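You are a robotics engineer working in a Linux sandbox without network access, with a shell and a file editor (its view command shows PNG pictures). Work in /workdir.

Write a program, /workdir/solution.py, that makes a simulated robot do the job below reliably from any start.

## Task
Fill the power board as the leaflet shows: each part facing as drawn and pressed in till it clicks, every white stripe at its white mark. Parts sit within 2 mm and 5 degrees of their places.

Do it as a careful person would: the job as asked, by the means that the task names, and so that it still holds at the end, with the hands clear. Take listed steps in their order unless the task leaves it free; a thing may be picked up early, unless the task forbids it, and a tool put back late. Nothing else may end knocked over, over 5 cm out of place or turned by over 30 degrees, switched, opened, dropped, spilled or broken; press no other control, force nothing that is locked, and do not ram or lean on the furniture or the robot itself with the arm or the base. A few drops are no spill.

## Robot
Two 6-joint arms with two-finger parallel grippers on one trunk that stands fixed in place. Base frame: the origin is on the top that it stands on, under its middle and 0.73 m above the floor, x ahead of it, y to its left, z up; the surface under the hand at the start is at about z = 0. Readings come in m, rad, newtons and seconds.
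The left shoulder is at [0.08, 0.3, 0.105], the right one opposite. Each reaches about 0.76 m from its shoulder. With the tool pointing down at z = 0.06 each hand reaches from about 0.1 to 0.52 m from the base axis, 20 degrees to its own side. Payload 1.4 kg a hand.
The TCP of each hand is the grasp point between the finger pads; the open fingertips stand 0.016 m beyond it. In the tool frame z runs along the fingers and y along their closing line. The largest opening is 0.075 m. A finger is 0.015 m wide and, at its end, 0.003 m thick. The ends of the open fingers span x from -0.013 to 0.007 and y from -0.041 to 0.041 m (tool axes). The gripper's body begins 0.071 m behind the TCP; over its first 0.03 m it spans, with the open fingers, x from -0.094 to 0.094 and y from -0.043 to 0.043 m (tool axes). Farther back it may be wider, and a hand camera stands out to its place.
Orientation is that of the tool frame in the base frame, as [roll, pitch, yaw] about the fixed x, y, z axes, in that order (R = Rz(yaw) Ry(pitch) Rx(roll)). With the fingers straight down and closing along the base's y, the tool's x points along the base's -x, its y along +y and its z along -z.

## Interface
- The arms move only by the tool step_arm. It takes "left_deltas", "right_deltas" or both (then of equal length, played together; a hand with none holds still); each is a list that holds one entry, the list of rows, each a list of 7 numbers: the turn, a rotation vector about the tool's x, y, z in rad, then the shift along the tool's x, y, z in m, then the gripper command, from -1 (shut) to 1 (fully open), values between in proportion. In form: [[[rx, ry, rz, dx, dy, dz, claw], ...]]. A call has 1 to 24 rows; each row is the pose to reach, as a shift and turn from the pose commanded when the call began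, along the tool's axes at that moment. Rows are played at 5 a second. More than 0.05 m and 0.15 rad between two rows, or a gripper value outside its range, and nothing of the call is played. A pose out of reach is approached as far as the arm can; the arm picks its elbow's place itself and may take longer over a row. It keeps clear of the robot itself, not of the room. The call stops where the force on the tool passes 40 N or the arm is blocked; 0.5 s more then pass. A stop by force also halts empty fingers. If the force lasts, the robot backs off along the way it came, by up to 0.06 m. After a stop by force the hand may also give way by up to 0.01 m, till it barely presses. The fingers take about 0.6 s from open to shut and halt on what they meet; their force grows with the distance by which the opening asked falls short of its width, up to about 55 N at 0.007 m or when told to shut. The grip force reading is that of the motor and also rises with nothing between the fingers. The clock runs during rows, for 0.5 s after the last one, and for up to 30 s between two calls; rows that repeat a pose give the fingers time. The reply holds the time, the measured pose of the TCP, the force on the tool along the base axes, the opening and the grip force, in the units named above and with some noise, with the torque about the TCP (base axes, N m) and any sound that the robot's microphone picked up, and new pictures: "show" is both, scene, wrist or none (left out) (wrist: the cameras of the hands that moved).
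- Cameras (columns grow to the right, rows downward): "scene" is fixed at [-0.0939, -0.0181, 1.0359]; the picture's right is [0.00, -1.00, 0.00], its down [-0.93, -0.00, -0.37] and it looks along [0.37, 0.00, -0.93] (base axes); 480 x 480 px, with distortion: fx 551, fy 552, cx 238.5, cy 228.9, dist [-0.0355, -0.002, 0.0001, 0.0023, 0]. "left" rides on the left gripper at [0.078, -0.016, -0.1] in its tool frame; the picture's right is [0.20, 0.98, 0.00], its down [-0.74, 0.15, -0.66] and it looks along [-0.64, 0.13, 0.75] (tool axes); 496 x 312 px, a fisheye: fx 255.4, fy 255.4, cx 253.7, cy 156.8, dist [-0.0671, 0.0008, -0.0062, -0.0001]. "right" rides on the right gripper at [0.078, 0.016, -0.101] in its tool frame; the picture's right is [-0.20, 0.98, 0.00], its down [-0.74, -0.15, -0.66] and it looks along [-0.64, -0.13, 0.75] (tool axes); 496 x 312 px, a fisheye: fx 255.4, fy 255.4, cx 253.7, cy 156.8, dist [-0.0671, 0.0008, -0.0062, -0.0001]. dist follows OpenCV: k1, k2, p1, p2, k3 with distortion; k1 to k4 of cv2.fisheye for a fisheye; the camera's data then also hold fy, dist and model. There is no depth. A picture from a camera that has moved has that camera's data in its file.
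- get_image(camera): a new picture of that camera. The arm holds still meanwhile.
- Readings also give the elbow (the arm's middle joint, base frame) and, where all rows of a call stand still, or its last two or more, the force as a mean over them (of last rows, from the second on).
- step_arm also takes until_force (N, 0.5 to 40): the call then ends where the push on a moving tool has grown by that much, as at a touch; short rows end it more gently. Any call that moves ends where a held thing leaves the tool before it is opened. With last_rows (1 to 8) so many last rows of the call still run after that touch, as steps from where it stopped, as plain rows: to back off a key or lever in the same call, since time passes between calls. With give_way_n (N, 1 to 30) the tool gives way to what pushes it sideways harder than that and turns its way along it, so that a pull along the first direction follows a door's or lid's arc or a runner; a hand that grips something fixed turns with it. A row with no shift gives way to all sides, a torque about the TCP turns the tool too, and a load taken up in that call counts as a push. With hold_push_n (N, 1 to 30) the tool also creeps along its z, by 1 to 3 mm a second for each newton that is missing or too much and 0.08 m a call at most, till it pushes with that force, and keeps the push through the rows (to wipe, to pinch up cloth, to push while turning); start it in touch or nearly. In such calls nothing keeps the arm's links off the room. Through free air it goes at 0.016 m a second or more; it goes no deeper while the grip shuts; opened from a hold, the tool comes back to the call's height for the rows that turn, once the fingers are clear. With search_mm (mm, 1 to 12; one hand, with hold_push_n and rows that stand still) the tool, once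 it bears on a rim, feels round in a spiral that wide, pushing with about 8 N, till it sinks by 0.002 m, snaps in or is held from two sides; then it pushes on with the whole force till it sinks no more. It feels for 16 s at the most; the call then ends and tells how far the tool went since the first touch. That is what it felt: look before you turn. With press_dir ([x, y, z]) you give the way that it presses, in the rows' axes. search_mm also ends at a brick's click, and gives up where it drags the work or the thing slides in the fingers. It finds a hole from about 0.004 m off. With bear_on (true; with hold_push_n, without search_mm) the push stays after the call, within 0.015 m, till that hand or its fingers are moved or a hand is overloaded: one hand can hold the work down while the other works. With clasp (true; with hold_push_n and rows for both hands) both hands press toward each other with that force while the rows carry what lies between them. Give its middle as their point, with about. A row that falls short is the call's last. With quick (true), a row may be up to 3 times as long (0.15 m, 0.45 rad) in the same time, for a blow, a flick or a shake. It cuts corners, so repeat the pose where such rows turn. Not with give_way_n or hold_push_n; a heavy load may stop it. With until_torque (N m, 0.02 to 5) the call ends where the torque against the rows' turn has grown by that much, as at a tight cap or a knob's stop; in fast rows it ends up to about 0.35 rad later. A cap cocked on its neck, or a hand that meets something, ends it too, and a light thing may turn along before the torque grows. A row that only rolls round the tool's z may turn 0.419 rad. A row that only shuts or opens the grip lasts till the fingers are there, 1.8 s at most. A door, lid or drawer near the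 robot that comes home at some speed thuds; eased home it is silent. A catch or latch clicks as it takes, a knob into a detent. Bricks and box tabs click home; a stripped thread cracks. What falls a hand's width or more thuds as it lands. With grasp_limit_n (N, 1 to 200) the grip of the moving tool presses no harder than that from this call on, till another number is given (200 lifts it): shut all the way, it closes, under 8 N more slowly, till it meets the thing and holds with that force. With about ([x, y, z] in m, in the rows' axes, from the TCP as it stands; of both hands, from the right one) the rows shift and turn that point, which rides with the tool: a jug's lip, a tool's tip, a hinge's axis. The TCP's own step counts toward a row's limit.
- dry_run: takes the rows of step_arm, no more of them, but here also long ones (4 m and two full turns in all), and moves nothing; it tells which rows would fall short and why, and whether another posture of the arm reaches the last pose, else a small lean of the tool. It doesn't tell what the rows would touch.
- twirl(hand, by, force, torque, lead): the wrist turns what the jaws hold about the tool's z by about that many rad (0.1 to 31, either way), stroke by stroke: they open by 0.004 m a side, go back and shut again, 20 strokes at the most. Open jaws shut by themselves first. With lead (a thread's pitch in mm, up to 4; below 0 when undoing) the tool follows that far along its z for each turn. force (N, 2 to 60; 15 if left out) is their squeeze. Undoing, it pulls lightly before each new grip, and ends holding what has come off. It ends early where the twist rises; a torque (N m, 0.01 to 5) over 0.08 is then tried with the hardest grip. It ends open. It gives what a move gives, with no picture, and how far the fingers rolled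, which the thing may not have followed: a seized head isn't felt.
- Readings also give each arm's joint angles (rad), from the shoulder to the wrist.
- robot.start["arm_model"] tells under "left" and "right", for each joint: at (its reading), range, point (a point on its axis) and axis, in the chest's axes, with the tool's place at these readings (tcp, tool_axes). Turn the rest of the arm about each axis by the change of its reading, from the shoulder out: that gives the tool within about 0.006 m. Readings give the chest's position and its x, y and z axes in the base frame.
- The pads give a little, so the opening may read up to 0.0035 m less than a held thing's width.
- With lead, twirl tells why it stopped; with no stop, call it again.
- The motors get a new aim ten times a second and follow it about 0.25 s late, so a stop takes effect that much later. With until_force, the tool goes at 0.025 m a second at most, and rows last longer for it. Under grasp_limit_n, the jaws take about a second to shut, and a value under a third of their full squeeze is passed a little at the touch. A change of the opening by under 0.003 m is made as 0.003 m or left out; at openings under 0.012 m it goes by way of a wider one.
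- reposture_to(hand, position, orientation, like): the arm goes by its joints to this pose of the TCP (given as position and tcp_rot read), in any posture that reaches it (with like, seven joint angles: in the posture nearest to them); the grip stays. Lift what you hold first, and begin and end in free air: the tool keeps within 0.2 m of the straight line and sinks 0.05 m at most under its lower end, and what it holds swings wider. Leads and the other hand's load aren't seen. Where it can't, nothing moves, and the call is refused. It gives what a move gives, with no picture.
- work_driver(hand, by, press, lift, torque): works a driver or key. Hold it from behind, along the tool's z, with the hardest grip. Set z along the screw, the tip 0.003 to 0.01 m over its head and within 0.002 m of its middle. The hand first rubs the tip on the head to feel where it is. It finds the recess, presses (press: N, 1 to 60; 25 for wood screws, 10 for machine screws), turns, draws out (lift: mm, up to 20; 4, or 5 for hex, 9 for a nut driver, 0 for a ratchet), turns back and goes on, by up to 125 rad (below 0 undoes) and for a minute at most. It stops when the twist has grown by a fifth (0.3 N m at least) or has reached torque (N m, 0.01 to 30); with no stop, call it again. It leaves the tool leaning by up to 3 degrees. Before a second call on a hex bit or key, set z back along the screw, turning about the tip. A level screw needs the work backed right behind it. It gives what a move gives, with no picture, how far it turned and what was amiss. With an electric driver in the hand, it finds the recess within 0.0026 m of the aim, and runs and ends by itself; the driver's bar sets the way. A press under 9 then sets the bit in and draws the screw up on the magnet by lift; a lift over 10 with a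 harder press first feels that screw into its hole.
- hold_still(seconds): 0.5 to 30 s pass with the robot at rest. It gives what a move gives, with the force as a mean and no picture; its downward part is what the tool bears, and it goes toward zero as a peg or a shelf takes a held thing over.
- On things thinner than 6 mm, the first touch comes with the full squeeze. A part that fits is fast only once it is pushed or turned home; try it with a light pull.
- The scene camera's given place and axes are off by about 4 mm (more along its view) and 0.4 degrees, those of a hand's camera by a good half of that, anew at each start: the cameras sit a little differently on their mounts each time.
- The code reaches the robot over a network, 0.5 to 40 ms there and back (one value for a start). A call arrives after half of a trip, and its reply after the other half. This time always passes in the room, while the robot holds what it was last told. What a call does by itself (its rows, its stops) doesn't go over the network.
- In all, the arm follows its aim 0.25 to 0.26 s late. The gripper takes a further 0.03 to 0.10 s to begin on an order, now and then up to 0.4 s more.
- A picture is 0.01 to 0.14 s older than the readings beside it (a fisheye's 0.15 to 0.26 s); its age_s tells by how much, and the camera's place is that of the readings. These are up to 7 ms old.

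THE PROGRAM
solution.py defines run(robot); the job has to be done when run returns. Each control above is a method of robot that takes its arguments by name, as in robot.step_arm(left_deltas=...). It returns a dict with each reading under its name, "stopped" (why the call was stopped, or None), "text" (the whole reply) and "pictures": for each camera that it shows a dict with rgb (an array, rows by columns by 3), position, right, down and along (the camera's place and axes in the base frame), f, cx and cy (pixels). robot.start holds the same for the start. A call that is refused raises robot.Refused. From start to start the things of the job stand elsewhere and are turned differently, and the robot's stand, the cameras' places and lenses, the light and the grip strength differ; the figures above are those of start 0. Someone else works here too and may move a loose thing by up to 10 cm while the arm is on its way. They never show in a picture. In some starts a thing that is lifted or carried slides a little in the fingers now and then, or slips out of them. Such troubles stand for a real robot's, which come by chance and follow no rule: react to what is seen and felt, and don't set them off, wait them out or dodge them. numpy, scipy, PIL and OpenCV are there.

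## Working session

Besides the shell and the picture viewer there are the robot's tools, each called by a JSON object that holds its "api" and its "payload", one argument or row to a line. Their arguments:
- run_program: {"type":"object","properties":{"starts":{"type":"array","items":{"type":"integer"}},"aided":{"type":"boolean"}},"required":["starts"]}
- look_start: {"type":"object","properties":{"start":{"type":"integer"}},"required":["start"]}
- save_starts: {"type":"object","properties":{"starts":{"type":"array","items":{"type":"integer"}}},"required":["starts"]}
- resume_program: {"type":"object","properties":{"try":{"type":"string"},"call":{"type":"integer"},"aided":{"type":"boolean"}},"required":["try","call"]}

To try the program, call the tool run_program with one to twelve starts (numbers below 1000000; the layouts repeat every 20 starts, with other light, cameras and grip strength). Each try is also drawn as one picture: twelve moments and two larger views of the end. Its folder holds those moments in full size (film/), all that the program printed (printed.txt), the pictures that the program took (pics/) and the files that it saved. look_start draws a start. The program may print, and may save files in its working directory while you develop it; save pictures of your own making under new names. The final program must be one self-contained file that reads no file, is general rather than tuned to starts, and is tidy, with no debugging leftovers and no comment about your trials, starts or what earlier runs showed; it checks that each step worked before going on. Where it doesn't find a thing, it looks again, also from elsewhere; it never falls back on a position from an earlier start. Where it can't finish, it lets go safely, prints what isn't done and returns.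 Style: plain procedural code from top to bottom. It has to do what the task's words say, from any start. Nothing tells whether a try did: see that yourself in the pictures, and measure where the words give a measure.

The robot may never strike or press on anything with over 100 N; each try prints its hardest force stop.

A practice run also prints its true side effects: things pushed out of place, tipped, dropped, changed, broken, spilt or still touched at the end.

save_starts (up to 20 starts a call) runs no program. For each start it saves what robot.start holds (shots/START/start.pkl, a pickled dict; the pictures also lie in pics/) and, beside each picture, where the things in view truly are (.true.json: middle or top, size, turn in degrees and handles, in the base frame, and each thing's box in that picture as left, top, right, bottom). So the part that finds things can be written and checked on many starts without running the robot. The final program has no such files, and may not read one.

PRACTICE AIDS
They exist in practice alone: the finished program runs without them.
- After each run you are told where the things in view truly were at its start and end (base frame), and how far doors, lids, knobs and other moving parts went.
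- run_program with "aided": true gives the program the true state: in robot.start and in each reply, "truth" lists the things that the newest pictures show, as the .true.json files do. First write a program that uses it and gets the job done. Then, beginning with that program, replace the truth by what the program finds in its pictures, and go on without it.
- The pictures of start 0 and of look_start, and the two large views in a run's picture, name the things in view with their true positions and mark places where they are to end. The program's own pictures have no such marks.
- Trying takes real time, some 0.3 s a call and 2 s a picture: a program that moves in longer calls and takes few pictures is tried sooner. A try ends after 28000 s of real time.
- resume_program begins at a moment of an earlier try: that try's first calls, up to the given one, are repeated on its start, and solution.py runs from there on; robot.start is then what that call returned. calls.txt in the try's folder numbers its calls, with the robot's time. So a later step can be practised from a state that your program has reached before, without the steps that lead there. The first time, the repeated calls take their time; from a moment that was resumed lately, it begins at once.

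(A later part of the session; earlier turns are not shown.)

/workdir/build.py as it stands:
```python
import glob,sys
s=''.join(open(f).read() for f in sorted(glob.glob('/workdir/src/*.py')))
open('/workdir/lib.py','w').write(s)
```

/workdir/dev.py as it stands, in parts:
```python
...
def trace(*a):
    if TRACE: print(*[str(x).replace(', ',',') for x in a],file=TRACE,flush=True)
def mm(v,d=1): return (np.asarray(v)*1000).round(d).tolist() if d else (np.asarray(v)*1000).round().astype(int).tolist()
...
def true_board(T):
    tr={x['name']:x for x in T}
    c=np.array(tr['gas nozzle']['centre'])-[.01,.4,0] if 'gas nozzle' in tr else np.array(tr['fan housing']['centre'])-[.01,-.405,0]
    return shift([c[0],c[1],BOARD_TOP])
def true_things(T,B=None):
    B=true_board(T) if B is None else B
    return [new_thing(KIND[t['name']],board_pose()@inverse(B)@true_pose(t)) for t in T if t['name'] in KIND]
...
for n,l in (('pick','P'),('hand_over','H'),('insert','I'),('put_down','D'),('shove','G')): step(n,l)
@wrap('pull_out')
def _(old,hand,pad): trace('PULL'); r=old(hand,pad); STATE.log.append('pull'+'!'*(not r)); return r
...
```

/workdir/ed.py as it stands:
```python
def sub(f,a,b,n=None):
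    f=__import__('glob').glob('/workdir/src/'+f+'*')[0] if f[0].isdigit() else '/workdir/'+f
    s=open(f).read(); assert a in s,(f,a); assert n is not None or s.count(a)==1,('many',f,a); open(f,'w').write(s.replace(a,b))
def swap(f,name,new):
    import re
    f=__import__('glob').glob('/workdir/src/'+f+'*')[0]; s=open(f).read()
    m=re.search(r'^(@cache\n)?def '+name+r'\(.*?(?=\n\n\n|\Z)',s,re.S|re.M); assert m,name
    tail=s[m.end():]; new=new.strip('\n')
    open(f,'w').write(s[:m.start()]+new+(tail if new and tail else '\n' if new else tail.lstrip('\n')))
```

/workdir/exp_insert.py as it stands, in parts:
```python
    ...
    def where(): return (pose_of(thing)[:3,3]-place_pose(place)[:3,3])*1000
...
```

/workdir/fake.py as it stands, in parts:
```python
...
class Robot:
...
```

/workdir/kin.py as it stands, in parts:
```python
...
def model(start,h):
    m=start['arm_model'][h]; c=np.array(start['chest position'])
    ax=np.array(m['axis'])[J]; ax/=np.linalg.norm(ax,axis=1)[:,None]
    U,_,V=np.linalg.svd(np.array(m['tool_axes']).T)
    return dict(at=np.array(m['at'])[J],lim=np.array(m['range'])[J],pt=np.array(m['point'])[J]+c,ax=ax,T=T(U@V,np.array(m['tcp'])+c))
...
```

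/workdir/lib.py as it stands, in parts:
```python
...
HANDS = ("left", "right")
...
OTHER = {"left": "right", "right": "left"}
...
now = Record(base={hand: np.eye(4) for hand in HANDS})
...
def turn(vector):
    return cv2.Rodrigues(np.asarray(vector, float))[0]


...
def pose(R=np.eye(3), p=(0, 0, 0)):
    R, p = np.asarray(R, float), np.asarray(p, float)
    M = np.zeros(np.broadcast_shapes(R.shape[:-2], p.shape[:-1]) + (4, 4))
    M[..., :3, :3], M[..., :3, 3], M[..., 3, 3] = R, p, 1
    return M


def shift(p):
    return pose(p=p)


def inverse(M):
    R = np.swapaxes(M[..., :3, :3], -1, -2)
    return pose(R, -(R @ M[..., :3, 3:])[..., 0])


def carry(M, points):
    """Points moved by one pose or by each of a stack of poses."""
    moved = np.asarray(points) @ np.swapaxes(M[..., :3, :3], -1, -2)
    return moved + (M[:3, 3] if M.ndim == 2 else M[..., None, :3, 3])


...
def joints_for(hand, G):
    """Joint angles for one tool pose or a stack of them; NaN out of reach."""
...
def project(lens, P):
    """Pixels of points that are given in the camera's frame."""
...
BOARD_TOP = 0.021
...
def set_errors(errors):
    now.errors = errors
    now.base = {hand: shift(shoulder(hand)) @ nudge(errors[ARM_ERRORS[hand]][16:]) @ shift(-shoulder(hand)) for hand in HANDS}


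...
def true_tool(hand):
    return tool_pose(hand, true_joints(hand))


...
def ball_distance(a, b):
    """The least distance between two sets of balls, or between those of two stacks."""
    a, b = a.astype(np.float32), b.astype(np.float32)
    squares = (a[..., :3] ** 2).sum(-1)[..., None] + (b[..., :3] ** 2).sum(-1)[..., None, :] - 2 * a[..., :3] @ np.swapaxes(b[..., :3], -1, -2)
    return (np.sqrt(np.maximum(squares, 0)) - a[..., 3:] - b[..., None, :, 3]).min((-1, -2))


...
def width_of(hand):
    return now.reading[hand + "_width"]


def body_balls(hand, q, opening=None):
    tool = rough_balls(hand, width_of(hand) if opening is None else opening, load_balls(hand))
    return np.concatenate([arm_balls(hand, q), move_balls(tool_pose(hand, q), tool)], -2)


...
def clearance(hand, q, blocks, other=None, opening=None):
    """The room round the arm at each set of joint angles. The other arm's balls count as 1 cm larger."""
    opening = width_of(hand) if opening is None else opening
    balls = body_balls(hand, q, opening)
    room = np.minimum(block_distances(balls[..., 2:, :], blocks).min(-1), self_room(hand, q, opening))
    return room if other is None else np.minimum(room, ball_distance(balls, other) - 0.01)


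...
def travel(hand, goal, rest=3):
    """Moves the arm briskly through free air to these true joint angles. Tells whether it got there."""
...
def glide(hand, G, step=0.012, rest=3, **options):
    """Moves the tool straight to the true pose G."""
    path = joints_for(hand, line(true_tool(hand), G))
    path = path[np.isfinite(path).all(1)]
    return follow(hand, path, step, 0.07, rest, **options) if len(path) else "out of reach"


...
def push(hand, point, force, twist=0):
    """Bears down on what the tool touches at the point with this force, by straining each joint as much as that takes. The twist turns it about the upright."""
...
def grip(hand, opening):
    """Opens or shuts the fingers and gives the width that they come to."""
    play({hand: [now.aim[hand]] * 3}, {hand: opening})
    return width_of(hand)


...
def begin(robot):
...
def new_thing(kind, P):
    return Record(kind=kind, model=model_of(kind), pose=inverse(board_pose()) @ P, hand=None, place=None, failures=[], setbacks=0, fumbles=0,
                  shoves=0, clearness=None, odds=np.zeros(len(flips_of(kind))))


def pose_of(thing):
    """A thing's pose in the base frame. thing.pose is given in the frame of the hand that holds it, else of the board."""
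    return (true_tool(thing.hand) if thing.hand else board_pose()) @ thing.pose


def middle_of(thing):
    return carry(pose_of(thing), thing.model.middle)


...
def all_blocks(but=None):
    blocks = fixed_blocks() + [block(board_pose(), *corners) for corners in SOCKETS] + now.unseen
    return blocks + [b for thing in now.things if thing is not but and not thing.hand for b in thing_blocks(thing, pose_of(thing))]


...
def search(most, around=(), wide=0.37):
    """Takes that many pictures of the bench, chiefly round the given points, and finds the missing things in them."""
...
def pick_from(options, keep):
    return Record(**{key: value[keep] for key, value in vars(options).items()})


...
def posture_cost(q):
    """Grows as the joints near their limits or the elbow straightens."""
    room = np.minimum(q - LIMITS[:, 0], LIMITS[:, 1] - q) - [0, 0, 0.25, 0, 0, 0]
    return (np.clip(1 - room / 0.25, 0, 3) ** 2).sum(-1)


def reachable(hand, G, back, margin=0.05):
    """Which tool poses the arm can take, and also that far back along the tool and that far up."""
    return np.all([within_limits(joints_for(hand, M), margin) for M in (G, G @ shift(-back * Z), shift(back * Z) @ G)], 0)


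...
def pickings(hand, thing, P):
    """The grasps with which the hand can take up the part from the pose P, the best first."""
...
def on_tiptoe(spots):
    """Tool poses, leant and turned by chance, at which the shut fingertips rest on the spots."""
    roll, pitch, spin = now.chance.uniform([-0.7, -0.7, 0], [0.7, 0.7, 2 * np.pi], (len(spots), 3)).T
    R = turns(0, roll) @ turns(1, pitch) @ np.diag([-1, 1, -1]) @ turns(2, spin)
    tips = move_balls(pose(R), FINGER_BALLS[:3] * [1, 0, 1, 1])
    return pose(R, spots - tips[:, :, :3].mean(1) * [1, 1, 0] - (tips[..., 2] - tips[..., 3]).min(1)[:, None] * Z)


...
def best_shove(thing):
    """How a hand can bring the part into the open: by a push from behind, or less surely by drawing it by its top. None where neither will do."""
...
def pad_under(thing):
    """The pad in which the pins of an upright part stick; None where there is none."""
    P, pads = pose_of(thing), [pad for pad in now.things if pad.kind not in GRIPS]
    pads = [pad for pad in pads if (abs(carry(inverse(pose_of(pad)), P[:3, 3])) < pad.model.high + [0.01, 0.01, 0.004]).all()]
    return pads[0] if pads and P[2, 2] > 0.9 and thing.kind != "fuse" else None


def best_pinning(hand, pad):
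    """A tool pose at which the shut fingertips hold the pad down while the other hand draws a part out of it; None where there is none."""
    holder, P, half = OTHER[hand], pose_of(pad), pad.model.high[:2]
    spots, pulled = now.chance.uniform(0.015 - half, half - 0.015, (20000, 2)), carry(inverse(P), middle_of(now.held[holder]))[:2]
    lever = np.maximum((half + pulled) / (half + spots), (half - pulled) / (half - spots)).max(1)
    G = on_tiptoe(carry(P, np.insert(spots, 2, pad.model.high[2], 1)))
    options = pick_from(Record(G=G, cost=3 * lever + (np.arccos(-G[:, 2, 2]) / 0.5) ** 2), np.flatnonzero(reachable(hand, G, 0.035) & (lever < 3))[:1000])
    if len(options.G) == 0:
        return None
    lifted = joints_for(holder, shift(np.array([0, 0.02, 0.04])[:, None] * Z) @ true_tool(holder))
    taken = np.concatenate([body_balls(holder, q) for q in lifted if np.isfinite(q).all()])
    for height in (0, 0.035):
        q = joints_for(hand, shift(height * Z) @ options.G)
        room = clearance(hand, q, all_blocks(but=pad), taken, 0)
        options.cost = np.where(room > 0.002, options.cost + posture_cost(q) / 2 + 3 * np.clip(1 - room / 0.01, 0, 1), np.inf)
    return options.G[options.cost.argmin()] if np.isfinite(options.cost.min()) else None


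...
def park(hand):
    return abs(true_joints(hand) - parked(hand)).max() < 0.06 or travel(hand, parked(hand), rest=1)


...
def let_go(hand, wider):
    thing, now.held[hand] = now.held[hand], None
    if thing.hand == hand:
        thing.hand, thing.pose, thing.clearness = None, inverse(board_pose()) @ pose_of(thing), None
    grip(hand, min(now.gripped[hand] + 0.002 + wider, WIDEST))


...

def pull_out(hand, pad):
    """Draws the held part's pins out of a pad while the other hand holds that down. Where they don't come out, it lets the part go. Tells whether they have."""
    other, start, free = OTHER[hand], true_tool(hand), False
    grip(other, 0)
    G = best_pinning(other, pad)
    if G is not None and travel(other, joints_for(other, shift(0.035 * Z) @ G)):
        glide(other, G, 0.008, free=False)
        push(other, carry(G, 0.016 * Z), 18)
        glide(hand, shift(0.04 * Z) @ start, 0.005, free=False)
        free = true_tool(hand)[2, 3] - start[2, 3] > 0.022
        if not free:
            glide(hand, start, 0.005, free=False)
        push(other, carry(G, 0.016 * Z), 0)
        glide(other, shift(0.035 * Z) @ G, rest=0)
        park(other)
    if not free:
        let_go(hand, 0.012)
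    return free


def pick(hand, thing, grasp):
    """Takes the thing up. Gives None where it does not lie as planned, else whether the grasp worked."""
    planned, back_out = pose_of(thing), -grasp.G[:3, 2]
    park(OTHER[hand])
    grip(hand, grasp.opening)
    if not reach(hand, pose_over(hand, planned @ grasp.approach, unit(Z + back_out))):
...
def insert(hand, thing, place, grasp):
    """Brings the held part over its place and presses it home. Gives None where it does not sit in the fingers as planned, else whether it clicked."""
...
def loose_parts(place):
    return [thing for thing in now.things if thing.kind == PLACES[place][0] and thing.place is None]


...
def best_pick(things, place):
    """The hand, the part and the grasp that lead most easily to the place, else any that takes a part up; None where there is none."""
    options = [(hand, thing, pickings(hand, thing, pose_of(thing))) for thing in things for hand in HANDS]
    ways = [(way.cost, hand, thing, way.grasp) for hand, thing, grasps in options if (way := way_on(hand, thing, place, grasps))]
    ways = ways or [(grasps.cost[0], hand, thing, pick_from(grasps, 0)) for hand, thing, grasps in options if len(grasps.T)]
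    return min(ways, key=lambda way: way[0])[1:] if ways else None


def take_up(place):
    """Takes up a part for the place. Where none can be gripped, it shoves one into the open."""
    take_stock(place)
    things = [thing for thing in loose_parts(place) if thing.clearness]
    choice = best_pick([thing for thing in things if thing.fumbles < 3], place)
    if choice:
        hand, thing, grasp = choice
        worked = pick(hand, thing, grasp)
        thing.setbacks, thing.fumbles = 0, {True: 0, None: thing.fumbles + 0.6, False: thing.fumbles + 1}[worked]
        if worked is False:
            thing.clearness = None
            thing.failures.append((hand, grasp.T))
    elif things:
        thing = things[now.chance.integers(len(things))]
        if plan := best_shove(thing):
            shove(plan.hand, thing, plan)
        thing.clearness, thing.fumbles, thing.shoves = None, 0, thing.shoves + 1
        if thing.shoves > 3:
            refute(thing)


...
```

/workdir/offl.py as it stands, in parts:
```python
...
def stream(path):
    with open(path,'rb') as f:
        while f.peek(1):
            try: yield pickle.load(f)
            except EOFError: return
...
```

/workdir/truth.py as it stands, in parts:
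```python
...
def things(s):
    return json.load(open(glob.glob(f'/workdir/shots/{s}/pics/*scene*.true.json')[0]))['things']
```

View /workdir/v/a.png

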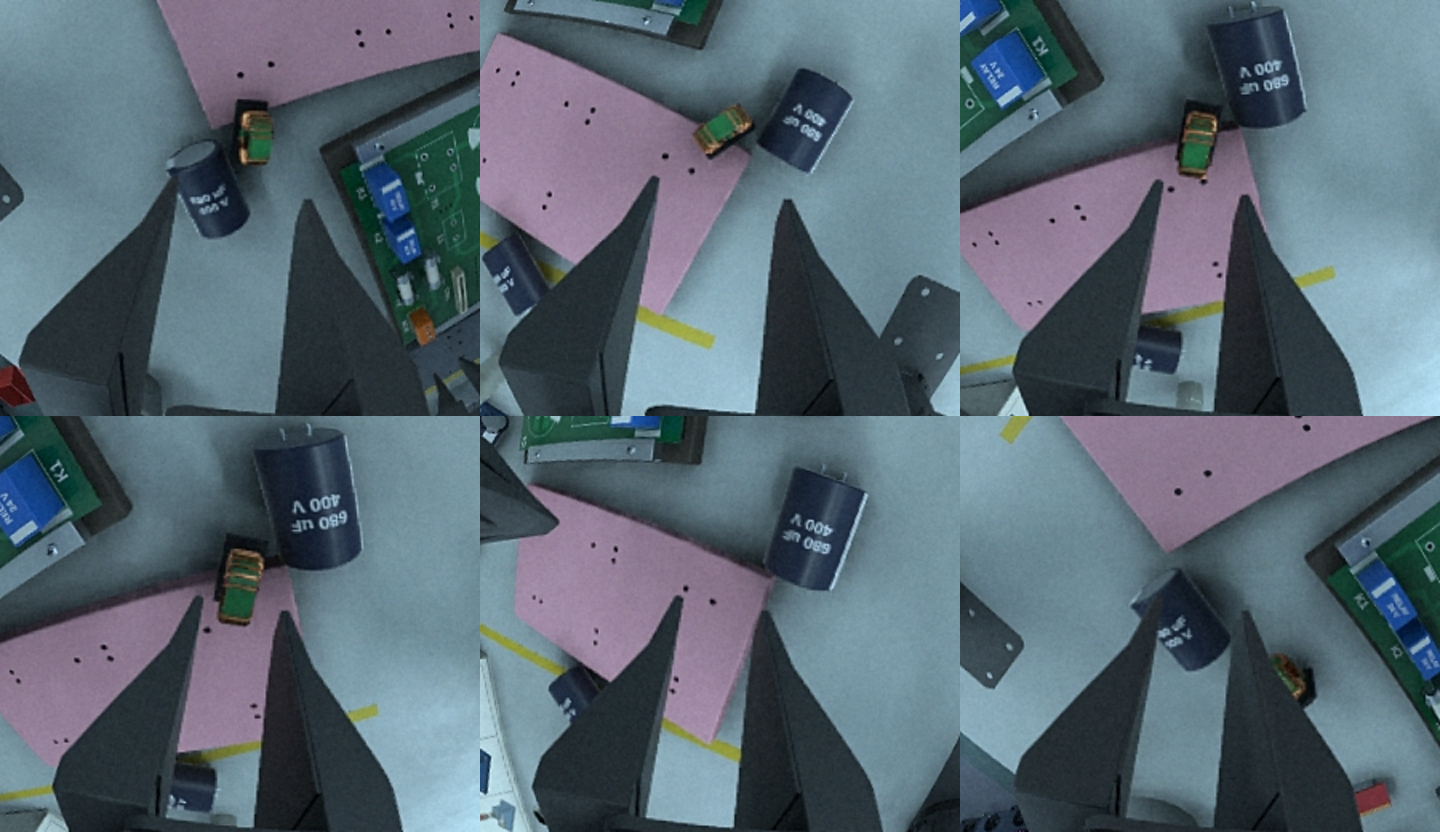

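```bash
cd /workdir; cat > /tmp/e2.py <<'E'
from ed import *
swap('50','best_pinning','''def pinnings(hand, pad, thing):
    """Tool poses at which the shut fingertips hold the pad down while the other hand draws the part out of it, with the arm's balls there."""
    P, half = pose_of(pad), pad.model.high[:2]
    spots, pulled = now.chance.uniform(0.015 - half, half - 0.015, (20000, 2)), carry(inverse(P), middle_of(thing))[:2]
    lever = np.maximum((half + pulled) / (half + spots), (half - pulled) / (half - spots)).max(1)
    G = on_tiptoe(carry(P, np.insert(spots, 2, pad.model.high[2], 1)))
    options = pick_from(Record(G=G, cost=10 * lever + (np.arccos(-G[:, 2, 2]) / 0.6) ** 2), np.flatnonzero(reachable(hand, G, 0.035) & (lever < 2.2))[:800])
    if len(options.G):
        down, up = joints_for(hand, options.G), joints_for(hand, shift(0.035 * Z) @ options.G)
        options.cost, options.balls = options.cost + posture_cost(down) / 2, np.concatenate([body_balls(hand, q, 0) for q in (down, up)], 1)
        options = pick_from(options, np.minimum(*[clearance(hand, q, all_blocks(but=pad), None, 0) for q in (down, up)]) > 0.003)
    return options


def pinning_costs(options, holder, G, width):
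    """The cost of each of the pinnings while the other hand pulls from the tool pose G."""
    lifted = joints_for(holder, shift(np.array([0, 0.025, 0.05])[:, None] * Z) @ G)
    taken = np.concatenate([body_balls(holder, q, width) for q in lifted if np.isfinite(q).all()])
    return np.where(ball_distance(options.balls, taken) > 0.03, options.cost, np.inf) if len(options.G) else np.array([np.inf])


def with_pinning(hand, thing, grasps):
    """The grasps; for a part that sticks in a pad, those which leave the other hand room to hold the pad down."""
    pad = pad_under(thing)
    if pad is None or len(grasps.T) == 0:
        return grasps
    options, grasps = pinnings(OTHER[hand], pad, thing), pick_from(grasps, now.chance.permutation(len(grasps.T))[:100])
    grasps.cost = grasps.cost / 2 + [pinning_costs(options, hand, G, width).min() for G, width in zip(grasps.G, grasps.width)]
    return pick_from(grasps, np.argsort(grasps.cost)[:np.isfinite(grasps.cost).sum()])
''')
swap('60','pull_out','''def pull_out(hand, pad):
    """Draws the held part's pins out of a pad while the other hand holds that down. Where they don't come out, it lets the part go. Tells whether they have."""
    other, start, point, free = OTHER[hand], true_tool(hand), pose_of(now.held[hand])[:3, 3], False
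    options = pinnings(other, pad, now.held[hand])
    costs = pinning_costs(options, hand, start, width_of(hand))
    grip(other, 0)
    if np.isfinite(costs.min()) and travel(other, joints_for(other, shift(0.035 * Z) @ options.G[costs.argmin()])):
        G = options.G[costs.argmin()]
        glide(other, G, 0.008, free=False)
        push(other, carry(G, 0.016 * Z), 26)
        pinned = true_tool(other)[2, 3]
        for force in (6, 9, 12, 12, 14, 14, 16, 16, 18, 18, 20, 20):
            push(hand, point, -force)
            tipped = true_tool(other)[2, 3] - pinned > 0.005
            free = true_tool(hand)[2, 3] - start[2, 3] > 0.014 and not tipped
            if free or tipped:
                break
        glide(hand, shift(0.035 * free * Z) @ start, 0.008, free=False)
        push(other, carry(G, 0.016 * Z), 0)
        glide(other, shift(0.035 * Z) @ G, rest=0)
    park(other)
    if not free:
        let_go(hand, 0.012)
    return free
''')
sub('70','''pickings(hand, thing, pose_of(thing))) for''','''with_pinning(hand, thing, pickings(hand, thing, pose_of(thing)))) for''')
sub('70','''        if plan := best_shove(thing):''','''        if not pad_under(thing) and (plan := best_shove(thing)):''')
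E
PYTHONPATH=. python /tmp/e2.py; python build.py; cat > /tmp/t.py <<'E'
from dev import *
import fake,json,glob
for n in (14,5):
    r=fake.Robot(n); begin(r); T=r.start['truth']; B=true_board(T); now.first_errors[:4]=*B[:2,3],BOARD_TOP,0; set_errors(now.first_errors)
    now.things=true_things(T)
    if n==14: now.things.append(new_thing('pink pad',pose(turn(0*Z),[.349,.105,0])))
    print([(t.kind,mm(t.model.high,0),mm(pose_of(t)[:3,3],0),pose_of(t)[0,0].round(2)) for t in now.things if 'pad' in t.kind])
    th=loose_parts(5)[0]
    for rep in range(2):
      for hand in HANDS:
        t=time.time(); o=with_pinning(hand,th,pickings(hand,th,pose_of(th))); print(n,hand,len(o.T),o.cost[:6].round(1),mm(o.width[:3],0),'%.1fs'%(time.time()-t))
        if len(o.T):
            p=pinnings(OTHER[hand],pad_under(th),th); c=pinning_costs(p,hand,o.G[0],o.width[0]); print('  ',len(p.G),np.isfinite(c).sum(),c.min().round(1),mm(p.G[c.argmin()][:3,3]-middle_of(th),0),o.G[0][:3,2].round(2))
    h,t_,g=best_pick([th],5); print(h,g.cost,g.width)
E
PYTHONPATH=.:$PYTHONPATH python /tmp/t.py
```

```text
[('grey pad', [105, 60, 12], [350, -305, 0], np.float64(1.0)), ('pink pad', [105, 60, 12], [349, 105, 0], np.float64(1.0))]
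14 left 56 [15.2 15.3 15.8 16.1 16.2 16.4] [12, 12, 12] 6.2s
   566 70 14.9 [-49, -31, 1] [-0.1  -0.38 -0.92]
14 right 65 [18.1 18.2 18.2 18.2 18.2 18.6] [12, 12, 12] 4.4s
   423 32 17.5 [-73, 17, 2] [ 0.13  0.55 -0.82]
14 left 44 [15.  15.7 15.9 16.3 16.9 17.3] [12, 12, 12] 6.9s
   540 87 14.2 [-48, -21, 3] [-0.17 -0.31 -0.93]
14 right 55 [18.  18.1 18.2 18.2 18.2 18.4] [12, 12, 12] 4.3s
   462 20 18.0 [-82, 14, -2] [ 0.21  0.49 -0.85]
left 19.983351192382006 0.012
[('pink pad', [105, 60, 12], [346, 207, 0], np.float64(1.0)), ('grey pad', [105, 60, 12], [350, -205, 0], np.float64(1.0))]
5 left 41 [16.  16.1 16.6 16.6 16.8 17. ] [12, 12, 12] 4.0s
   405 1 18.3 [84, 29, 3] [ 0.26 -0.14 -0.96]
5 right 91 [15.  15.3 15.3 15.9 15.9 16. ] [12, 12, 12] 5.1s
   526 56 14.1 [49, 38, -1] [ 0.45  0.48 -0.75]
5 left 28 [16.3 16.4 16.6 16.6 17.2 18.9] [12, 12, 12] 4.1s
   368 6 16.2 [66, 5, -5] [ 0.34  0.01 -0.94]
5 right 89 [14.8 14.8 14.8 14.8 15.  15. ] [12, 12, 12] 5.3s
   530 81 13.1 [42, 24, 3] [ 0.54  0.43 -0.73]
left 17.416671895419825 0.012
```

```bash
cd /workdir; awk '/^FILL 0/{f=1} /^FILL 1/{f=0} f' runs/024_start51/trace.txt | cut -c1-170 | grep -v -e 'travel' -e 'settle' | sed -n 14,62p
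```

```text
 way left 0 None
 way right 128 5.3 direct w38 hold2.7
PICK right fuse 154.9
    156.8 grip/pick   r p[506.5,-179.5,94.3] e[5,18,-12,-10,10,-12] f[-3.5,-1.8,-1.4] w52.0
  view#28 right m0 pick/take_up
  fit#2 fuse s0.93 t[-0.0,0.1,0.3] d[1.5,-0.6,0.2]  true[-3,1,-1]y-108t0
    163.1 follow/glide   r p[498.6,-198.5,42.3] e[7,21,11,-11,10,9] f[1.0,-0.8,1.8] w52.0
  view#29 right m0 pick/take_up
  fit#3 fuse s0.89 t[-0.3,-0.2,-0.8] d[0.3,0.2,-0.2]  true[-3,1,-1]y-108t0
    165.3 follow/glide   r p[504.8,-199.9,22.2] e[-7,22,7,-11,-9,10] f[-1.5,0.1,2.3] w52.0
    167.0 follow/glide   r p[506.6,-199.4,19.7] e[-8,22,-15,-17,-5,-11] f[-6.2,-0.6,-0.2] w52.0
    168.4 grip/close_on   r p[509.4,-199.0,19.7] e[-7,19,-10,-10,-6,-9] f[-6.7,-1.0,0.1] w36.8
    169.9 follow/glide   r p[508.8,-199.3,34.6] e[-7,-34,-10,6,-6,-10] f[-0.4,-0.2,-2.3] w36.8
    171.5 follow/glide   r p[510.4,-198.7,70.5] e[-7,-35,-4,5,-6,-10] f[-0.8,0.9,-3.1] w36.8
    172.6 hold_look/pick   r p[509.9,-199.1,70.5] e[-7,-35,-4,2,-7,-10] f[0.1,0.7,-2.4] w36.8
  view#30 right m0 hold_look/pick
  fit#4 fuse s0.97 t[-0.1,0.3,-0.2] d[0.3,0.2,-0.3]  true[-2,1,-2]y-108t0
=> Pr
 way right 1 2.2 direct w37 hold5.0
INSERT right fuse 172.6
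  view#31 right m53 hold_look/insert
  fit#5 fuse s0.99 t[0.3,-0.0,-0.3] d[-0.3,0.4,0.4]  true[-1,0,0]y-90t10
    178.1 follow/glide   r p[309.5,90.7,58.8] e[-8,-33,16,-12,7,8] f[2.8,6.9,0.9] w36.8
 watch True [-125,153,134] angle 31.8 cpu0.7
  view#32 right m51 hold_look/insert
  view#33 left m49 hold_look/insert
  fit#6 fuse s1.04 t[0.2,0.1,0.0] d[-0.2,0.4,0.2]  true[0,0,0]y-91t10
 aim [0.0,0.0,0.0,0.0]
    184.8 peck/seek_and_press   r p[312.2,89.2,49.6] e[7,28,2,-1,8,10] f[-3.3,-5.8,2.1] w36.8
  view#34 right m50 hold_look/seek_and_press
  view#35 left m49 hold_look/seek_and_press
  fit#7 fuse s1.02 t[0.3,-0.0,0.0] d[-0.2,0.0,0.1]  true[0,0,-1]y-91t10
 landed [1.9,-0.7,7.2,-6.1] tilt [3,-1]
 TOP
    186.8 grip/let_go   r p[312.3,89.3,48.3] e[6,25,3,0,6,10] f[-0.9,-4.4,2.7] w44.8
    188.4 follow/glide   r p[312.3,89.7,63.7] e[6,19,-13,14,5,10] f[-4.4,-6.2,-2.5] w44.8
    189.8 grip/press_on_top   r p[312.0,89.4,64.5] e[6,17,-7,6,5,6] f[-3.6,-6.4,-1.4] w0.0
  view#36 right m54 press_on_top/seek_and_press
  fit#8 fuse s0.54 t[0.5,0.0,-0.6] d[1.7,3.4,-1.5]  true[6,1,-8]y-127t48
    191.8 follow/glide   r p[313.7,92.1,59.2] e[6,19,-9,-17,4,10] f[-3.0,-7.0,-0.7] w0.0
    196.0 follow/glide   r p[313.7,92.7,54.2] e[5,-38,29,-23,7,-13] f[3.7,5.6,0.9] w0.0
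    197.4 push/press   r p[311.5,91.4,47.7] e[0,50,21,4,7,-1] f[-0.9,-0.8,6.3] w0.0
    198.7 push/press   r p[312.1,90.6,46.0] e[1,84,50,-2,9,1] f[-1.4,-2.3,13.1] w0.0
    200.0 push/press   r p[312.3,90.2,45.1] e[1,114,65,-4,14,0] f[-1.5,-0.7,19.6] w0.0
    201.4 push/press   r p[310.9,89.6,43.2] e[-1,144,73,-3,19,0] f[-1.5,-2.4,23.5] w0.0
    202.7 push/press   r p[309.8,89.2,39.0] e[-1,155,95,-10,20,1] f[-0.2,0.1,26.5] w0.0
    204.3 push/press stopped in row 4 (right hand): the arm was blocked (hand on something outside); the commanded pose is now the measured one ['stops so far: 1','stoppe
    205.7 push/press  ['stops so far: 1'] r p[311.6,91.2,47.5] e[-1,-5,2,0,1,-1] f[2.9,4.5,5.5] w0.0
    207.2 follow/glide  ['stops so far: 1'] r p[310.6,88.5,51.0] e[0,-1,-19,12,0,-1] f[-4.3,-6.6,-2.0] w0.0
```

```bash
cd /workdir; cat > /tmp/fz.py <<'E'
import re,glob,numpy as np
R=[]
for p in sorted(glob.glob('runs/02[0-4]_start*/trace.txt')):
    L=open(p).read().split('\n')
    for i,l in enumerate(L):
        if l.startswith(' TOP'):
            fit=next(x for x in L[i:] if 'fit#' in x); end=next(k for k in range(i,len(L)) if L[k].startswith('=>'))
            R.append((eval(re.search(r'landed (\[.*?\])',L[i-1])[1]),re.search(r'tilt (\[.*?\])',L[i-1])[1],p.split('/')[1][:3]+p.split('start')[1].split('/')[0],' '.join(fit.split()[2:]),sum('push' in x for x in L[i:end])-1,L[end]))
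for r in sorted(R,key=lambda r:r[0][2]): print(*r)
E
python /tmp/fz.py | cut -c1-150
```

```text
[1.7, -0.2, 3.6, -8.2] [-4,8] 02437 s1.15 t[-0.4,0.0,0.9] d[-1.4,0.1,1.1] true[-1,0,0]y-90t8 2 => Ir1
[0.6, 0.5, 4.6, 5.7] [3,7] 02275 s1.09 t[0.5,0.2,-1.6] d[-0.6,0.2,0.7] true[0,0,0]y-90t3 2 => Il1
[-0.0, 0.1, 4.7, -4.0] [-2,23] 0201 s1.12 t[-0.0,0.0,0.6] d[-0.4,-0.2,0.2] true[0,0,-1]y90t24 2 => Ir1
[0.1, -0.0, 4.8, -5.6] [0,5] 02434 s1.14 t[-0.2,0.1,0.8] d[0.5,0.5,0.3] true[0,0,0]y-90t25 2 => Ir1
[0.2, -0.1, 4.8, -9.2] [0,3] 02434 s1.20 t[-0.2,0.1,0.6] d[0.7,0.3,-0.2] true[-1,0,0]y-90t41 2 => Ir1
[-0.3, -0.3, 5.0, 10.2] [-6,3] 02437 s1.16 t[0.2,-0.0,0.5] d[-0.1,-0.4,-0.3] true[0,0,-1]y-90t11 2 => Ir1
[-0.0, 0.0, 5.0, -3.7] [-4,5] 02451 s1.28 t[-0.4,0.1,0.5] d[0.2,0.1,-0.4] true[0,0,0]y-90t133 2 => Il1
[-0.0, -0.1, 5.1, -2.4] [8,6] 02012 s1.07 t[0.0,-0.0,0.4] d[0.1,0.2,0.8] true[0,0,-1]y-90t13 2 => Ir1
[-0.0, -0.4, 5.1, -3.5] [-4,25] 02016 s1.20 t[0.6,0.2,-0.9] d[-0.6,-0.3,-0.0] true[0,0,-1]y-90t39 2 => Ir1
[-0.0, 0.3, 5.1, 7.0] [-7,8] 02262 s1.21 t[0.1,0.0,-0.5] d[-0.0,0.5,-0.6] true[0,0,0]y90t144 2 => Il1
[0.4, 0.1, 5.2, -0.1] [2,8] 02475 s0.84 t[-0.4,-0.1,0.0] d[-1.0,0.2,1.4] true[0,0,-1]y-90t8 2 => Il1
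[0.1, 0.9, 5.3, -3.3] [7,-4] 0202 s1.12 t[1.2,0.1,0.5] d[-0.1,0.1,0.8] true[0,0,-1]y-90t16 2 => Ir1
[0.3, -0.5, 5.3, -8.4] [3,14] 02441 s1.09 t[0.5,-0.1,0.9] d[-0.3,-0.0,0.3] true[0,0,-1]y90t12 5 => Ir1
[-0.0, -0.1, 5.4, 13.2] [-2,5] 02012 s1.23 t[-0.1,-0.0,-0.6] d[-0.1,-0.4,-0.0] true[0,0,0]y-90t103 2 => Ir1
[0.2, 0.0, 5.6, -10.1] [1,0] 02262 s1.07 t[0.6,-0.1,-0.5] d[0.1,-0.3,-0.3] true[0,0,-1]y-90t27 2 => Ir1
[0.1, 0.2, 5.6, 7.5] [6,4] 02425 s1.21 t[0.2,-0.1,0.3] d[0.4,-0.3,-0.3] true[0,0,-1]y-90t10 2 => Ir2
[-0.1, -0.1, 5.8, -5.3] [4,5] 02016 s1.10 t[-0.0,-0.1,0.8] d[-0.3,-0.6,0.3] true[0,0,-1]y90t17 2 => Ir1
[0.0, -0.3, 5.8, -2.1] [0,3] 02213 s1.17 t[-0.4,0.0,0.3] d[0.5,0.1,-0.4] true[0,0,-1]y90t24 2 => Ir1
[0.0, 0.9, 5.8, 4.1] [-1,11] 02214 s1.26 t[0.1,-0.1,-0.5] d[0.8,0.1,-0.6] true[-1,0,1]y-90t41 4 => Ir1
[-0.0, -0.3, 5.8, 8.1] [-4,3] 02219 s1.18 t[0.3,-0.0,-1.0] d[0.2,0.8,-0.1] true[0,0,-1]y-90t145 2 => Il1
[0.1, 0.1, 5.8, 8.5] [0,4] 02263 s0.99 t[-0.3,0.0,0.0] d[-0.4,0.5,0.0] true[0,0,-1]y-90t10 2 => Il1
[0.0, 0.2, 5.8, 4.6] [-2,6] 02425 s1.08 t[-0.1,0.0,-0.8] d[-0.3,0.0,-0.0] true[0,0,-1]y90t10 2 => Il1
[-0.1, 0.2, 5.9, 1.0] [2,1] 02211 s1.16 t[-0.3,-0.0,-0.6] d[0.3,0.2,-0.1] true[0,0,-1]y90t1 2 => Il1
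[-0.2, 0.2, 5.9, -0.1] [-1,6] 02217 s1.21 t[-0.1,-0.2,0.1] d[0.2,-0.2,0.3] true[0,0,-1]y-90t10 2 => Ir1
[0.1, 0.0, 5.9, 0.6] [5,3] 02219 s0.97 t[-0.4,-0.0,0.2] d[0.4,0.8,-0.2] true[0,0,-1]y90t10 2 => Il1
[-0.1, -0.2, 6.0, -1.9] [4,2] 02213 s1.11 t[0.1,-0.1,0.3] d[0.1,-0.3,-0.2] true[0,0,-1]y-90t10 2 => Ir1
[-0.4, -0.2, 6.0, 9.8] [1,12] 02217 s1.01 t[-0.1,-0.1,0.6] d[-0.5,-0.5,0.3] true[0,0,-2]y-90t7 2 => Ir2
[-0.2, -0.2, 6.0, 10.9] [-5,2] 02440 s1.12 t[-0.7,0.0,0.3] d[0.4,-0.5,-0.5] true[0,0,-1]y90t10 2 => Ir1
[-0.3, -0.8, 6.1, -6.7] [-4,8] 0203 s1.10 t[-0.5,0.0,0.3] d[-0.7,0.6,0.2] true[0,0,-2]y-90t22 3 => Il1
[-0.1, -0.9, 6.1, -8.6] [-9,-2] 02424 s0.86 t[-0.2,0.1,1.2] d[-0.5,0.6,-0.6] true[1,-1,1]y90t12 2 => Ir2
[-0.1, -0.4, 6.2, 6.5] [10,-7] 02263 s1.23 t[0.4,-0.0,0.9] d[-0.0,0.0,0.3] true[0,-1,-2]y-90t49 2 => Ir2
[-0.3, 0.1, 6.2, -14.8] [3,-1] 02451 s0.97 t[0.0,-0.0,-0.2] d[0.1,-0.2,0.9] true[1,0,-1]y-92t2 6 => Ir!7
[-0.1, 1.0, 6.2, 2.0] [-1,8] 02451 s1.23 t[-0.4,0.1,0.3] d[0.3,0.6,-0.4] true[0,0,0]y-91t20 7 => Il!1
[0.9, -0.2, 6.3, -0.3] [2,5] 02214 s1.21 t[0.1,-0.1,0.5] d[-0.9,-0.6,-0.1] true[0,0,0]y-90t9 5 => Ir1
[-0.6, 0.1, 6.5, 4.0] [-4,14] 0201 s1.11 t[-0.3,-0.0,0.3] d[0.6,-0.2,-0.7] true[0,0,-1]y90t9 2 => Ir1
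[-0.7, 0.1, 6.5, 0.6] [-3,14] 02440 s0.98 t[-0.7,-0.0,0.7] d[-0.1,0.3,0.8] true[1,0,-1]y90t103 2 => Il1
[-1.1, 0.4, 6.7, -3.6] [-5,24] 02441 s1.13 t[0.0,-0.1,-1.1] d[-0.1,-0.3,-0.9] true[-1,0,-1]y88t4 2 => Ir2
[1.0, -0.7, 7.0, 3.5] [5,3] 02424 s1.08 t[-0.0,-0.0,-0.2] d[-0.9,0.2,-1.3] true[0,0,-1]y90t24 2 => Il1
[0.6, 0.9, 7.2, -0.0] [7,-3] 02211 s1.06 t[0.3,-0.1,0.5] d[0.6,-0.6,-0.4] true[0,0,-1]y-90t19 2 => Ir2
[1.9, -0.7, 7.2, -6.1] [3,-1] 02451 s0.54 t[0.5,0.0,-0.6] d[1.7,3.4,-1.5] true[6,1,-8]y-127t48 6 => Ir!1
[1.1, -0.6, 7.8, -0.3] [-1,3] 02275 s0.95 t[-0.4,0.2,0.0] d[-1.4,0.1,-0.7] true[0,0,-1]y-90t8 2 => Il2
[1.2, -0.4, 7.8, -10.7] [-2,8] 02475 s1.25 t[0.3,0.0,0.4] d[0.3,0.7,-1.4] true[-1,0,0]y-90t5 2 => Ir1
```

```bash
cd /workdir; awk '/^FILL 0/{f=1} /^FILL 1/{f=0} f' runs/024_start51/trace.txt | cut -c1-150 | grep -v -e 'travel' -e 'view#' > /tmp/a.txt; grep -n TOP /tmp/a.txt; n=$(grep -n TOP /tmp/a.txt | sed -n 2p | cut -d: -f1); awk -v n=$n 'NR<n && /landed|aim/' /tmp/a.txt | tail -14; sed -n "$n,+20p" /tmp/a.txt; n=$(grep -n TOP /tmp/a.txt | sed -n 3p | cut -d: -f1); sed -n "$((n-3)),+32p" /tmp/a.txt
```

```text
37: TOP
147: TOP
199: TOP
 aim [0.0,0.0,-0.0,-0.4]
 landed [2.2,-0.7,9.7,-5.8] tilt [8,-6]
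 aim [-0.1,0.1,0.0,-0.2]
 landed [-0.1,-0.4,9.9,1.0] tilt [6,-3]
 aim [-0.1,0.3,0.0,-0.4]
 landed [0.1,-0.9,9.6,1.8] tilt [5,0]
 aim [-0.2,0.5,-0.1,-0.7]
 landed [0.7,0.6,8.8,-4.1] tilt [8,-7]
 aim [-0.1,0.5,0.4,1.0]
 landed [-0.4,1.0,8.6,7.1] tilt [6,-5]
 aim [-0.2,0.2,0.1,-1.1]
 landed [-1.0,-0.8,9.0,4.8] tilt [-3,0]
 aim [-0.3,0.7,-0.0,-3.3]
 landed [-0.3,0.1,6.2,-14.8] tilt [3,-1]
 TOP
    318.9 grip/let_go  ['stops so far: 1'] r p[310.0,89.4,41.5] e[5,23,-13,8,6,8] f[-3.4,-6.4,-1.3] w44.8
    320.5 follow/glide  ['stops so far: 1'] r p[309.2,88.5,57.4] e[5,28,-25,17,5,8] f[-3.7,-7.9,-1.8] w44.8
    321.8 grip/press_on_top  ['stops so far: 1'] r p[309.5,89.0,57.3] e[4,22,-14,10,5,8] f[-2.2,-4.9,0.1] w0.0
  fit#26 fuse s0.97 t[0.0,-0.0,-0.2] d[0.1,-0.2,0.9]  true[1,0,-1]y-92t2
    323.9 follow/glide  ['stops so far: 1'] r p[309.0,88.9,60.3] e[6,27,-24,14,6,12] f[-4.4,-7.2,-2.1] w0.0
    325.0 follow/settle  ['stops so far: 1'] r p[310.4,92.6,60.6] e[6,17,-5,-16,-10,11] f[-2.1,-5.7,-1.4] w0.0
    326.2 follow/settle  ['stops so far: 1'] r p[307.6,90.2,61.0] e[6,17,-5,11,-6,11] f[-1.9,-4.2,-0.7] w0.0
  settle [-0.2,-0.2,-0.1][0.4,1.8,-0.0] -> [-0.1,-0.8,-0.1][-0.9,0.5,0.9]
    328.1 follow/glide  ['stops so far: 1'] r p[308.5,89.2,56.1] e[6,-28,15,-19,12,9] f[5.1,6.6,1.3] w0.0
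    329.5 push/press  ['stops so far: 1'] r p[307.1,89.5,54.4] e[0,63,21,6,9,2] f[-0.1,-1.2,10.0] w0.0
    330.8 push/press  ['stops so far: 1'] r p[307.8,88.0,53.1] e[2,87,48,-6,11,0] f[1.3,2.1,16.7] w0.0
    332.2 push/press  ['stops so far: 1'] r p[306.3,88.4,52.1] e[-1,117,61,-7,15,0] f[-0.1,-0.6,20.2] w0.0
    333.5 push/press  ['stops so far: 1'] r p[305.5,87.5,49.6] e[0,143,73,-10,17,1] f[-0.1,1.7,25.5] w0.0
    334.9 push/press  ['stops so far: 1'] r p[304.3,87.0,45.4] e[0,157,92,-17,22,1] f[-0.8,0.2,28.3] w0.0
    336.3 push/press stopped in row 4 (right hand): the arm was blocked (hand on something outside); the commanded pose is now the measured one ['stop
    337.6 push/press  ['stops so far: 2'] r p[304.7,88.8,54.3] e[-1,-3,0,0,0,-1] f[0.3,1.7,4.7] w0.0
    339.2 follow/glide  ['stops so far: 2'] r p[304.3,87.4,58.7] e[0,4,-29,19,0,0] f[-4.1,-6.8,-2.3] w0.0
    340.5 follow/glide  ['stops so far: 2'] r p[304.6,88.1,72.3] e[0,1,-28,19,2,0] f[-4.0,-7.2,-2.2] w0.0
=> Ir!7
EXAMINE fuse 340.5 [314,90,35]
    383.6 peck/seek_and_press  ['stops so far: 2'] l p[312.6,90.5,49.9] e[7,32,-5,-5,6,8] f[-4.1,3.0,2.5] w36.8
  fit#33 fuse s1.15 t[-0.5,0.1,-0.1] d[-0.0,-0.1,0.0]  true[0,0,-1]y-91t20
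 landed [-0.1,1.0,6.2,2.0] tilt [-1,8]
 TOP
    385.9 grip/let_go  ['stops so far: 2'] l p[312.7,91.1,50.4] e[9,33,-5,-6,7,8] f[0.9,-0.2,-0.4] w44.8
    387.4 follow/glide  ['stops so far: 2'] l p[312.0,90.8,66.5] e[7,-28,-12,4,6,9] f[0.3,1.1,-2.6] w44.8
    388.8 grip/press_on_top  ['stops so far: 2'] l p[312.3,90.2,69.2] e[6,-20,-11,4,5,9] f[0.0,0.5,-1.9] w0.0
  fit#34 fuse s1.23 t[-0.4,0.1,0.3] d[0.3,0.6,-0.4]  true[0,0,0]y-91t20
    390.8 follow/glide  ['stops so far: 2'] l p[311.5,90.8,60.3] e[5,21,8,-6,4,9] f[0.1,1.2,1.6] w0.0
  settle [0.0,0.0,-0.0][-0.4,-0.6,0.5] -> [0.0,0.0,-0.0][-0.4,-0.6,0.5]
    392.7 follow/glide  ['stops so far: 2'] l p[311.4,90.6,56.0] e[4,21,14,-15,5,8] f[0.4,1.0,2.7] w0.0
    394.1 push/press  ['stops so far: 2'] l p[311.5,91.2,55.3] e[2,45,26,-22,13,0] f[-0.1,0.1,8.8] w0.0
    395.4 push/press  ['stops so far: 2'] l p[311.7,91.6,54.4] e[1,64,39,-40,23,-1] f[0.4,0.1,14.7] w0.0
    396.8 push/press  ['stops so far: 2'] l p[311.0,91.4,53.8] e[-1,84,52,-59,36,0] f[1.0,-0.8,20.4] w0.0
    398.1 push/press  ['stops so far: 2'] l p[310.1,91.3,52.7] e[-1,103,64,-76,47,0] f[1.5,-0.2,24.5] w0.0
    399.5 push/press  ['stops so far: 2'] l p[309.5,92.8,49.4] e[2,111,73,-91,53,1] f[-0.3,0.6,26.8] w0.0
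    400.8 push/press  ['stops so far: 2'] l p[308.7,92.6,48.0] e[0,131,85,-110,64,2] f[-0.2,1.2,31.6] w0.0
    402.1 push/press  ['stops so far: 2'] l p[308.1,92.2,47.3] e[0,150,95,-126,70,3] f[1.4,-0.2,35.7] w0.0
    403.9 push/press  ['stops so far: 2'] l p[309.7,91.2,55.5] e[1,15,6,-7,6,0] f[0.2,0.3,5.4] w0.0
    405.5 follow/glide  ['stops so far: 2'] l p[309.7,92.0,70.6] e[3,-20,-22,14,6,0] f[0.9,1.0,-1.9] w0.0
    407.0 follow/glide  ['stops so far: 2'] l p[310.2,91.6,106.6] e[3,-19,-22,15,6,2] f[0.0,0.1,-1.9] w0.0
=> Il!1
EXAMINE fuse 407.0 [315,90,35]
=> E1.0 [314,91,35] [0.]
  fit#35 examine
 way left 0 None
 way right 0 None
 way left 0 None
 way right 0 None
SHOVE left fuse 417.0
    424.8 grip/shove  ['stops so far: 2'] l p[294.5,103.7,133.3] e[9,-16,11,-13,16,-8] f[1.8,-2.1,2.0] w0.0
  fit#36 fuse s0.88 t[-1.7,-0.4,2.2] d[0.8,0.4,-0.1]  true[-1,-1,-1]y-93t35
    432.0 follow/glide  ['stops so far: 2'] l p[319.2,12.3,65.6] e[-6,18,9,-13,7,10] f[-0.3,0.1,1.9] w0.0
```

```bash
cd /workdir; awk '/^FILL 0/{f=1} /^FILL 1/{f=0} f' runs/024_start51/trace.txt | grep -e 'view#' -e '=>' -e TOP -e landed | awk '{printf "%s %s|", $1,$2}' | cut -c1-1500; cat > /tmp/v1.py <<'E'
from offl import *
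import sys
ims=[]; want=[int(a) for a in sys.argv[2:]]
for n,vd in enumerate(stream(f"runs/{sys.argv[1].replace('_','_start')}/views.pkl")):
    if n in want:
        c=project(vd['lens'],carry(inverse(vd['camera'])@vd['board'],np.array([-.034,-.012,.01]))).astype(int)
        im=cv2.getRectSubPix(vd['rgb'],(110,90),(float(c[0]),float(c[1])))
        ims.append(cv2.putText(cv2.resize(im,None,fx=3.5,fy=3.5,interpolation=cv2.INTER_CUBIC),str(n),(5,20),0,.7,(255,255,0),2))
    if n>max(want): break
while len(ims)%4: ims.append(ims[0]*0)
cv2.imwrite('v/a.png',np.vstack([np.hstack(ims[i:i+4]) for i in range(0,len(ims),4)])[...,::-1])
E
```

```text
view#24 right|view#25 right|=> E0.9|view#26 right|view#27 right|=> E0.9|view#28 right|view#29 right|view#30 right|=> Pr|view#31 right|view#32 right|view#33 left|view#34 right|view#35 left|landed [1.9,-0.7,7.2,-6.1]|TOP |view#36 right|=> Ir!1|view#37 left|view#38 left|=> E0.9|view#39 right|view#40 right|view#41 right|=> Pr|=> Dr?|view#42 right|view#43 right|=> E1.0|view#44 right|view#45 right|view#46 right|=> Pr|view#47 right|view#48 right|view#49 left|view#50 right|view#51 left|landed [2.2,-0.7,9.7,-5.8]|view#52 right|view#53 left|landed [-0.1,-0.4,9.9,1.0]|view#54 right|view#55 left|landed [0.1,-0.9,9.6,1.8]|view#56 right|view#57 left|landed [0.7,0.6,8.8,-4.1]|view#58 right|view#59 left|landed [-0.4,1.0,8.6,7.1]|view#60 right|view#61 left|landed [-1.0,-0.8,9.0,4.8]|view#62 right|view#63 left|landed [-0.3,0.1,6.2,-14.8]|TOP |view#64 right|=> Ir!7|view#65 left|view#66 left|=> E1.1|view#67 left|view#68 left|view#69 left|=> Pl|view#70 left|view#71 left|view#72 right|view#73 left|view#74 right|landed [-0.1,1.0,6.2,2.0]|TOP |view#75 left|=> Il!1|view#76 left|view#77 left|=> E1.0|view#78 left|view#79 left|=> Gl?|view#80 left|view#81 left|=>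 E0.0(27/8)|view#82 scene|view#83 left|view#84 right|view#85 left|view#86 left|view#87 right|view#88 right|view#89 left|view#90 right|view#91 left|view#92 left|view#93 left|view#94 right|=> S12+1(fus231/55)|view#95 right|view#96 right|=> E0.0(231/55)|view#97 scene|view#98 left|view#99 left|view#100 right|view#101 right|=> S4+1(fus91/10)|view#102 
```

```bash
cd /workdir; PYTHONPATH=.:$PYTHONPATH python /tmp/v1.py 024_51 35 52 53 63 64 65 66 74 75 76 77 78; grep -n -A3 '"fuse"' src/05_shapes.py | head -8
```

```text
34:    "fuse": [rod("cream", 1, (0, 5), 5.05, (-10, 10)), rod("metal", 1, (0, 5), 5.15, (-19, -10)), rod("metal", 1, (0, 5), 5.15, (10, 19))],
35-    "relay": [box("blue", (-8, 8), (-14.5, 14.5), (0, 22)), box("white", (-6.8, 6.8), (9.5, 13.8), (21, 22.2)), *pins((4, 10), (-4, 10), (0, -10))],
36-    "terminal block": [box("orange", (-8, 8), (-16, 16), (0, 20)), *pins((3, -10.16), (3, 0), (3, 10.16)),
37-                       *[rod("metal", 2, (2, y), 2.8, (19, 20.3), 8) for y in (-10.16, 0, 10.16)],
```

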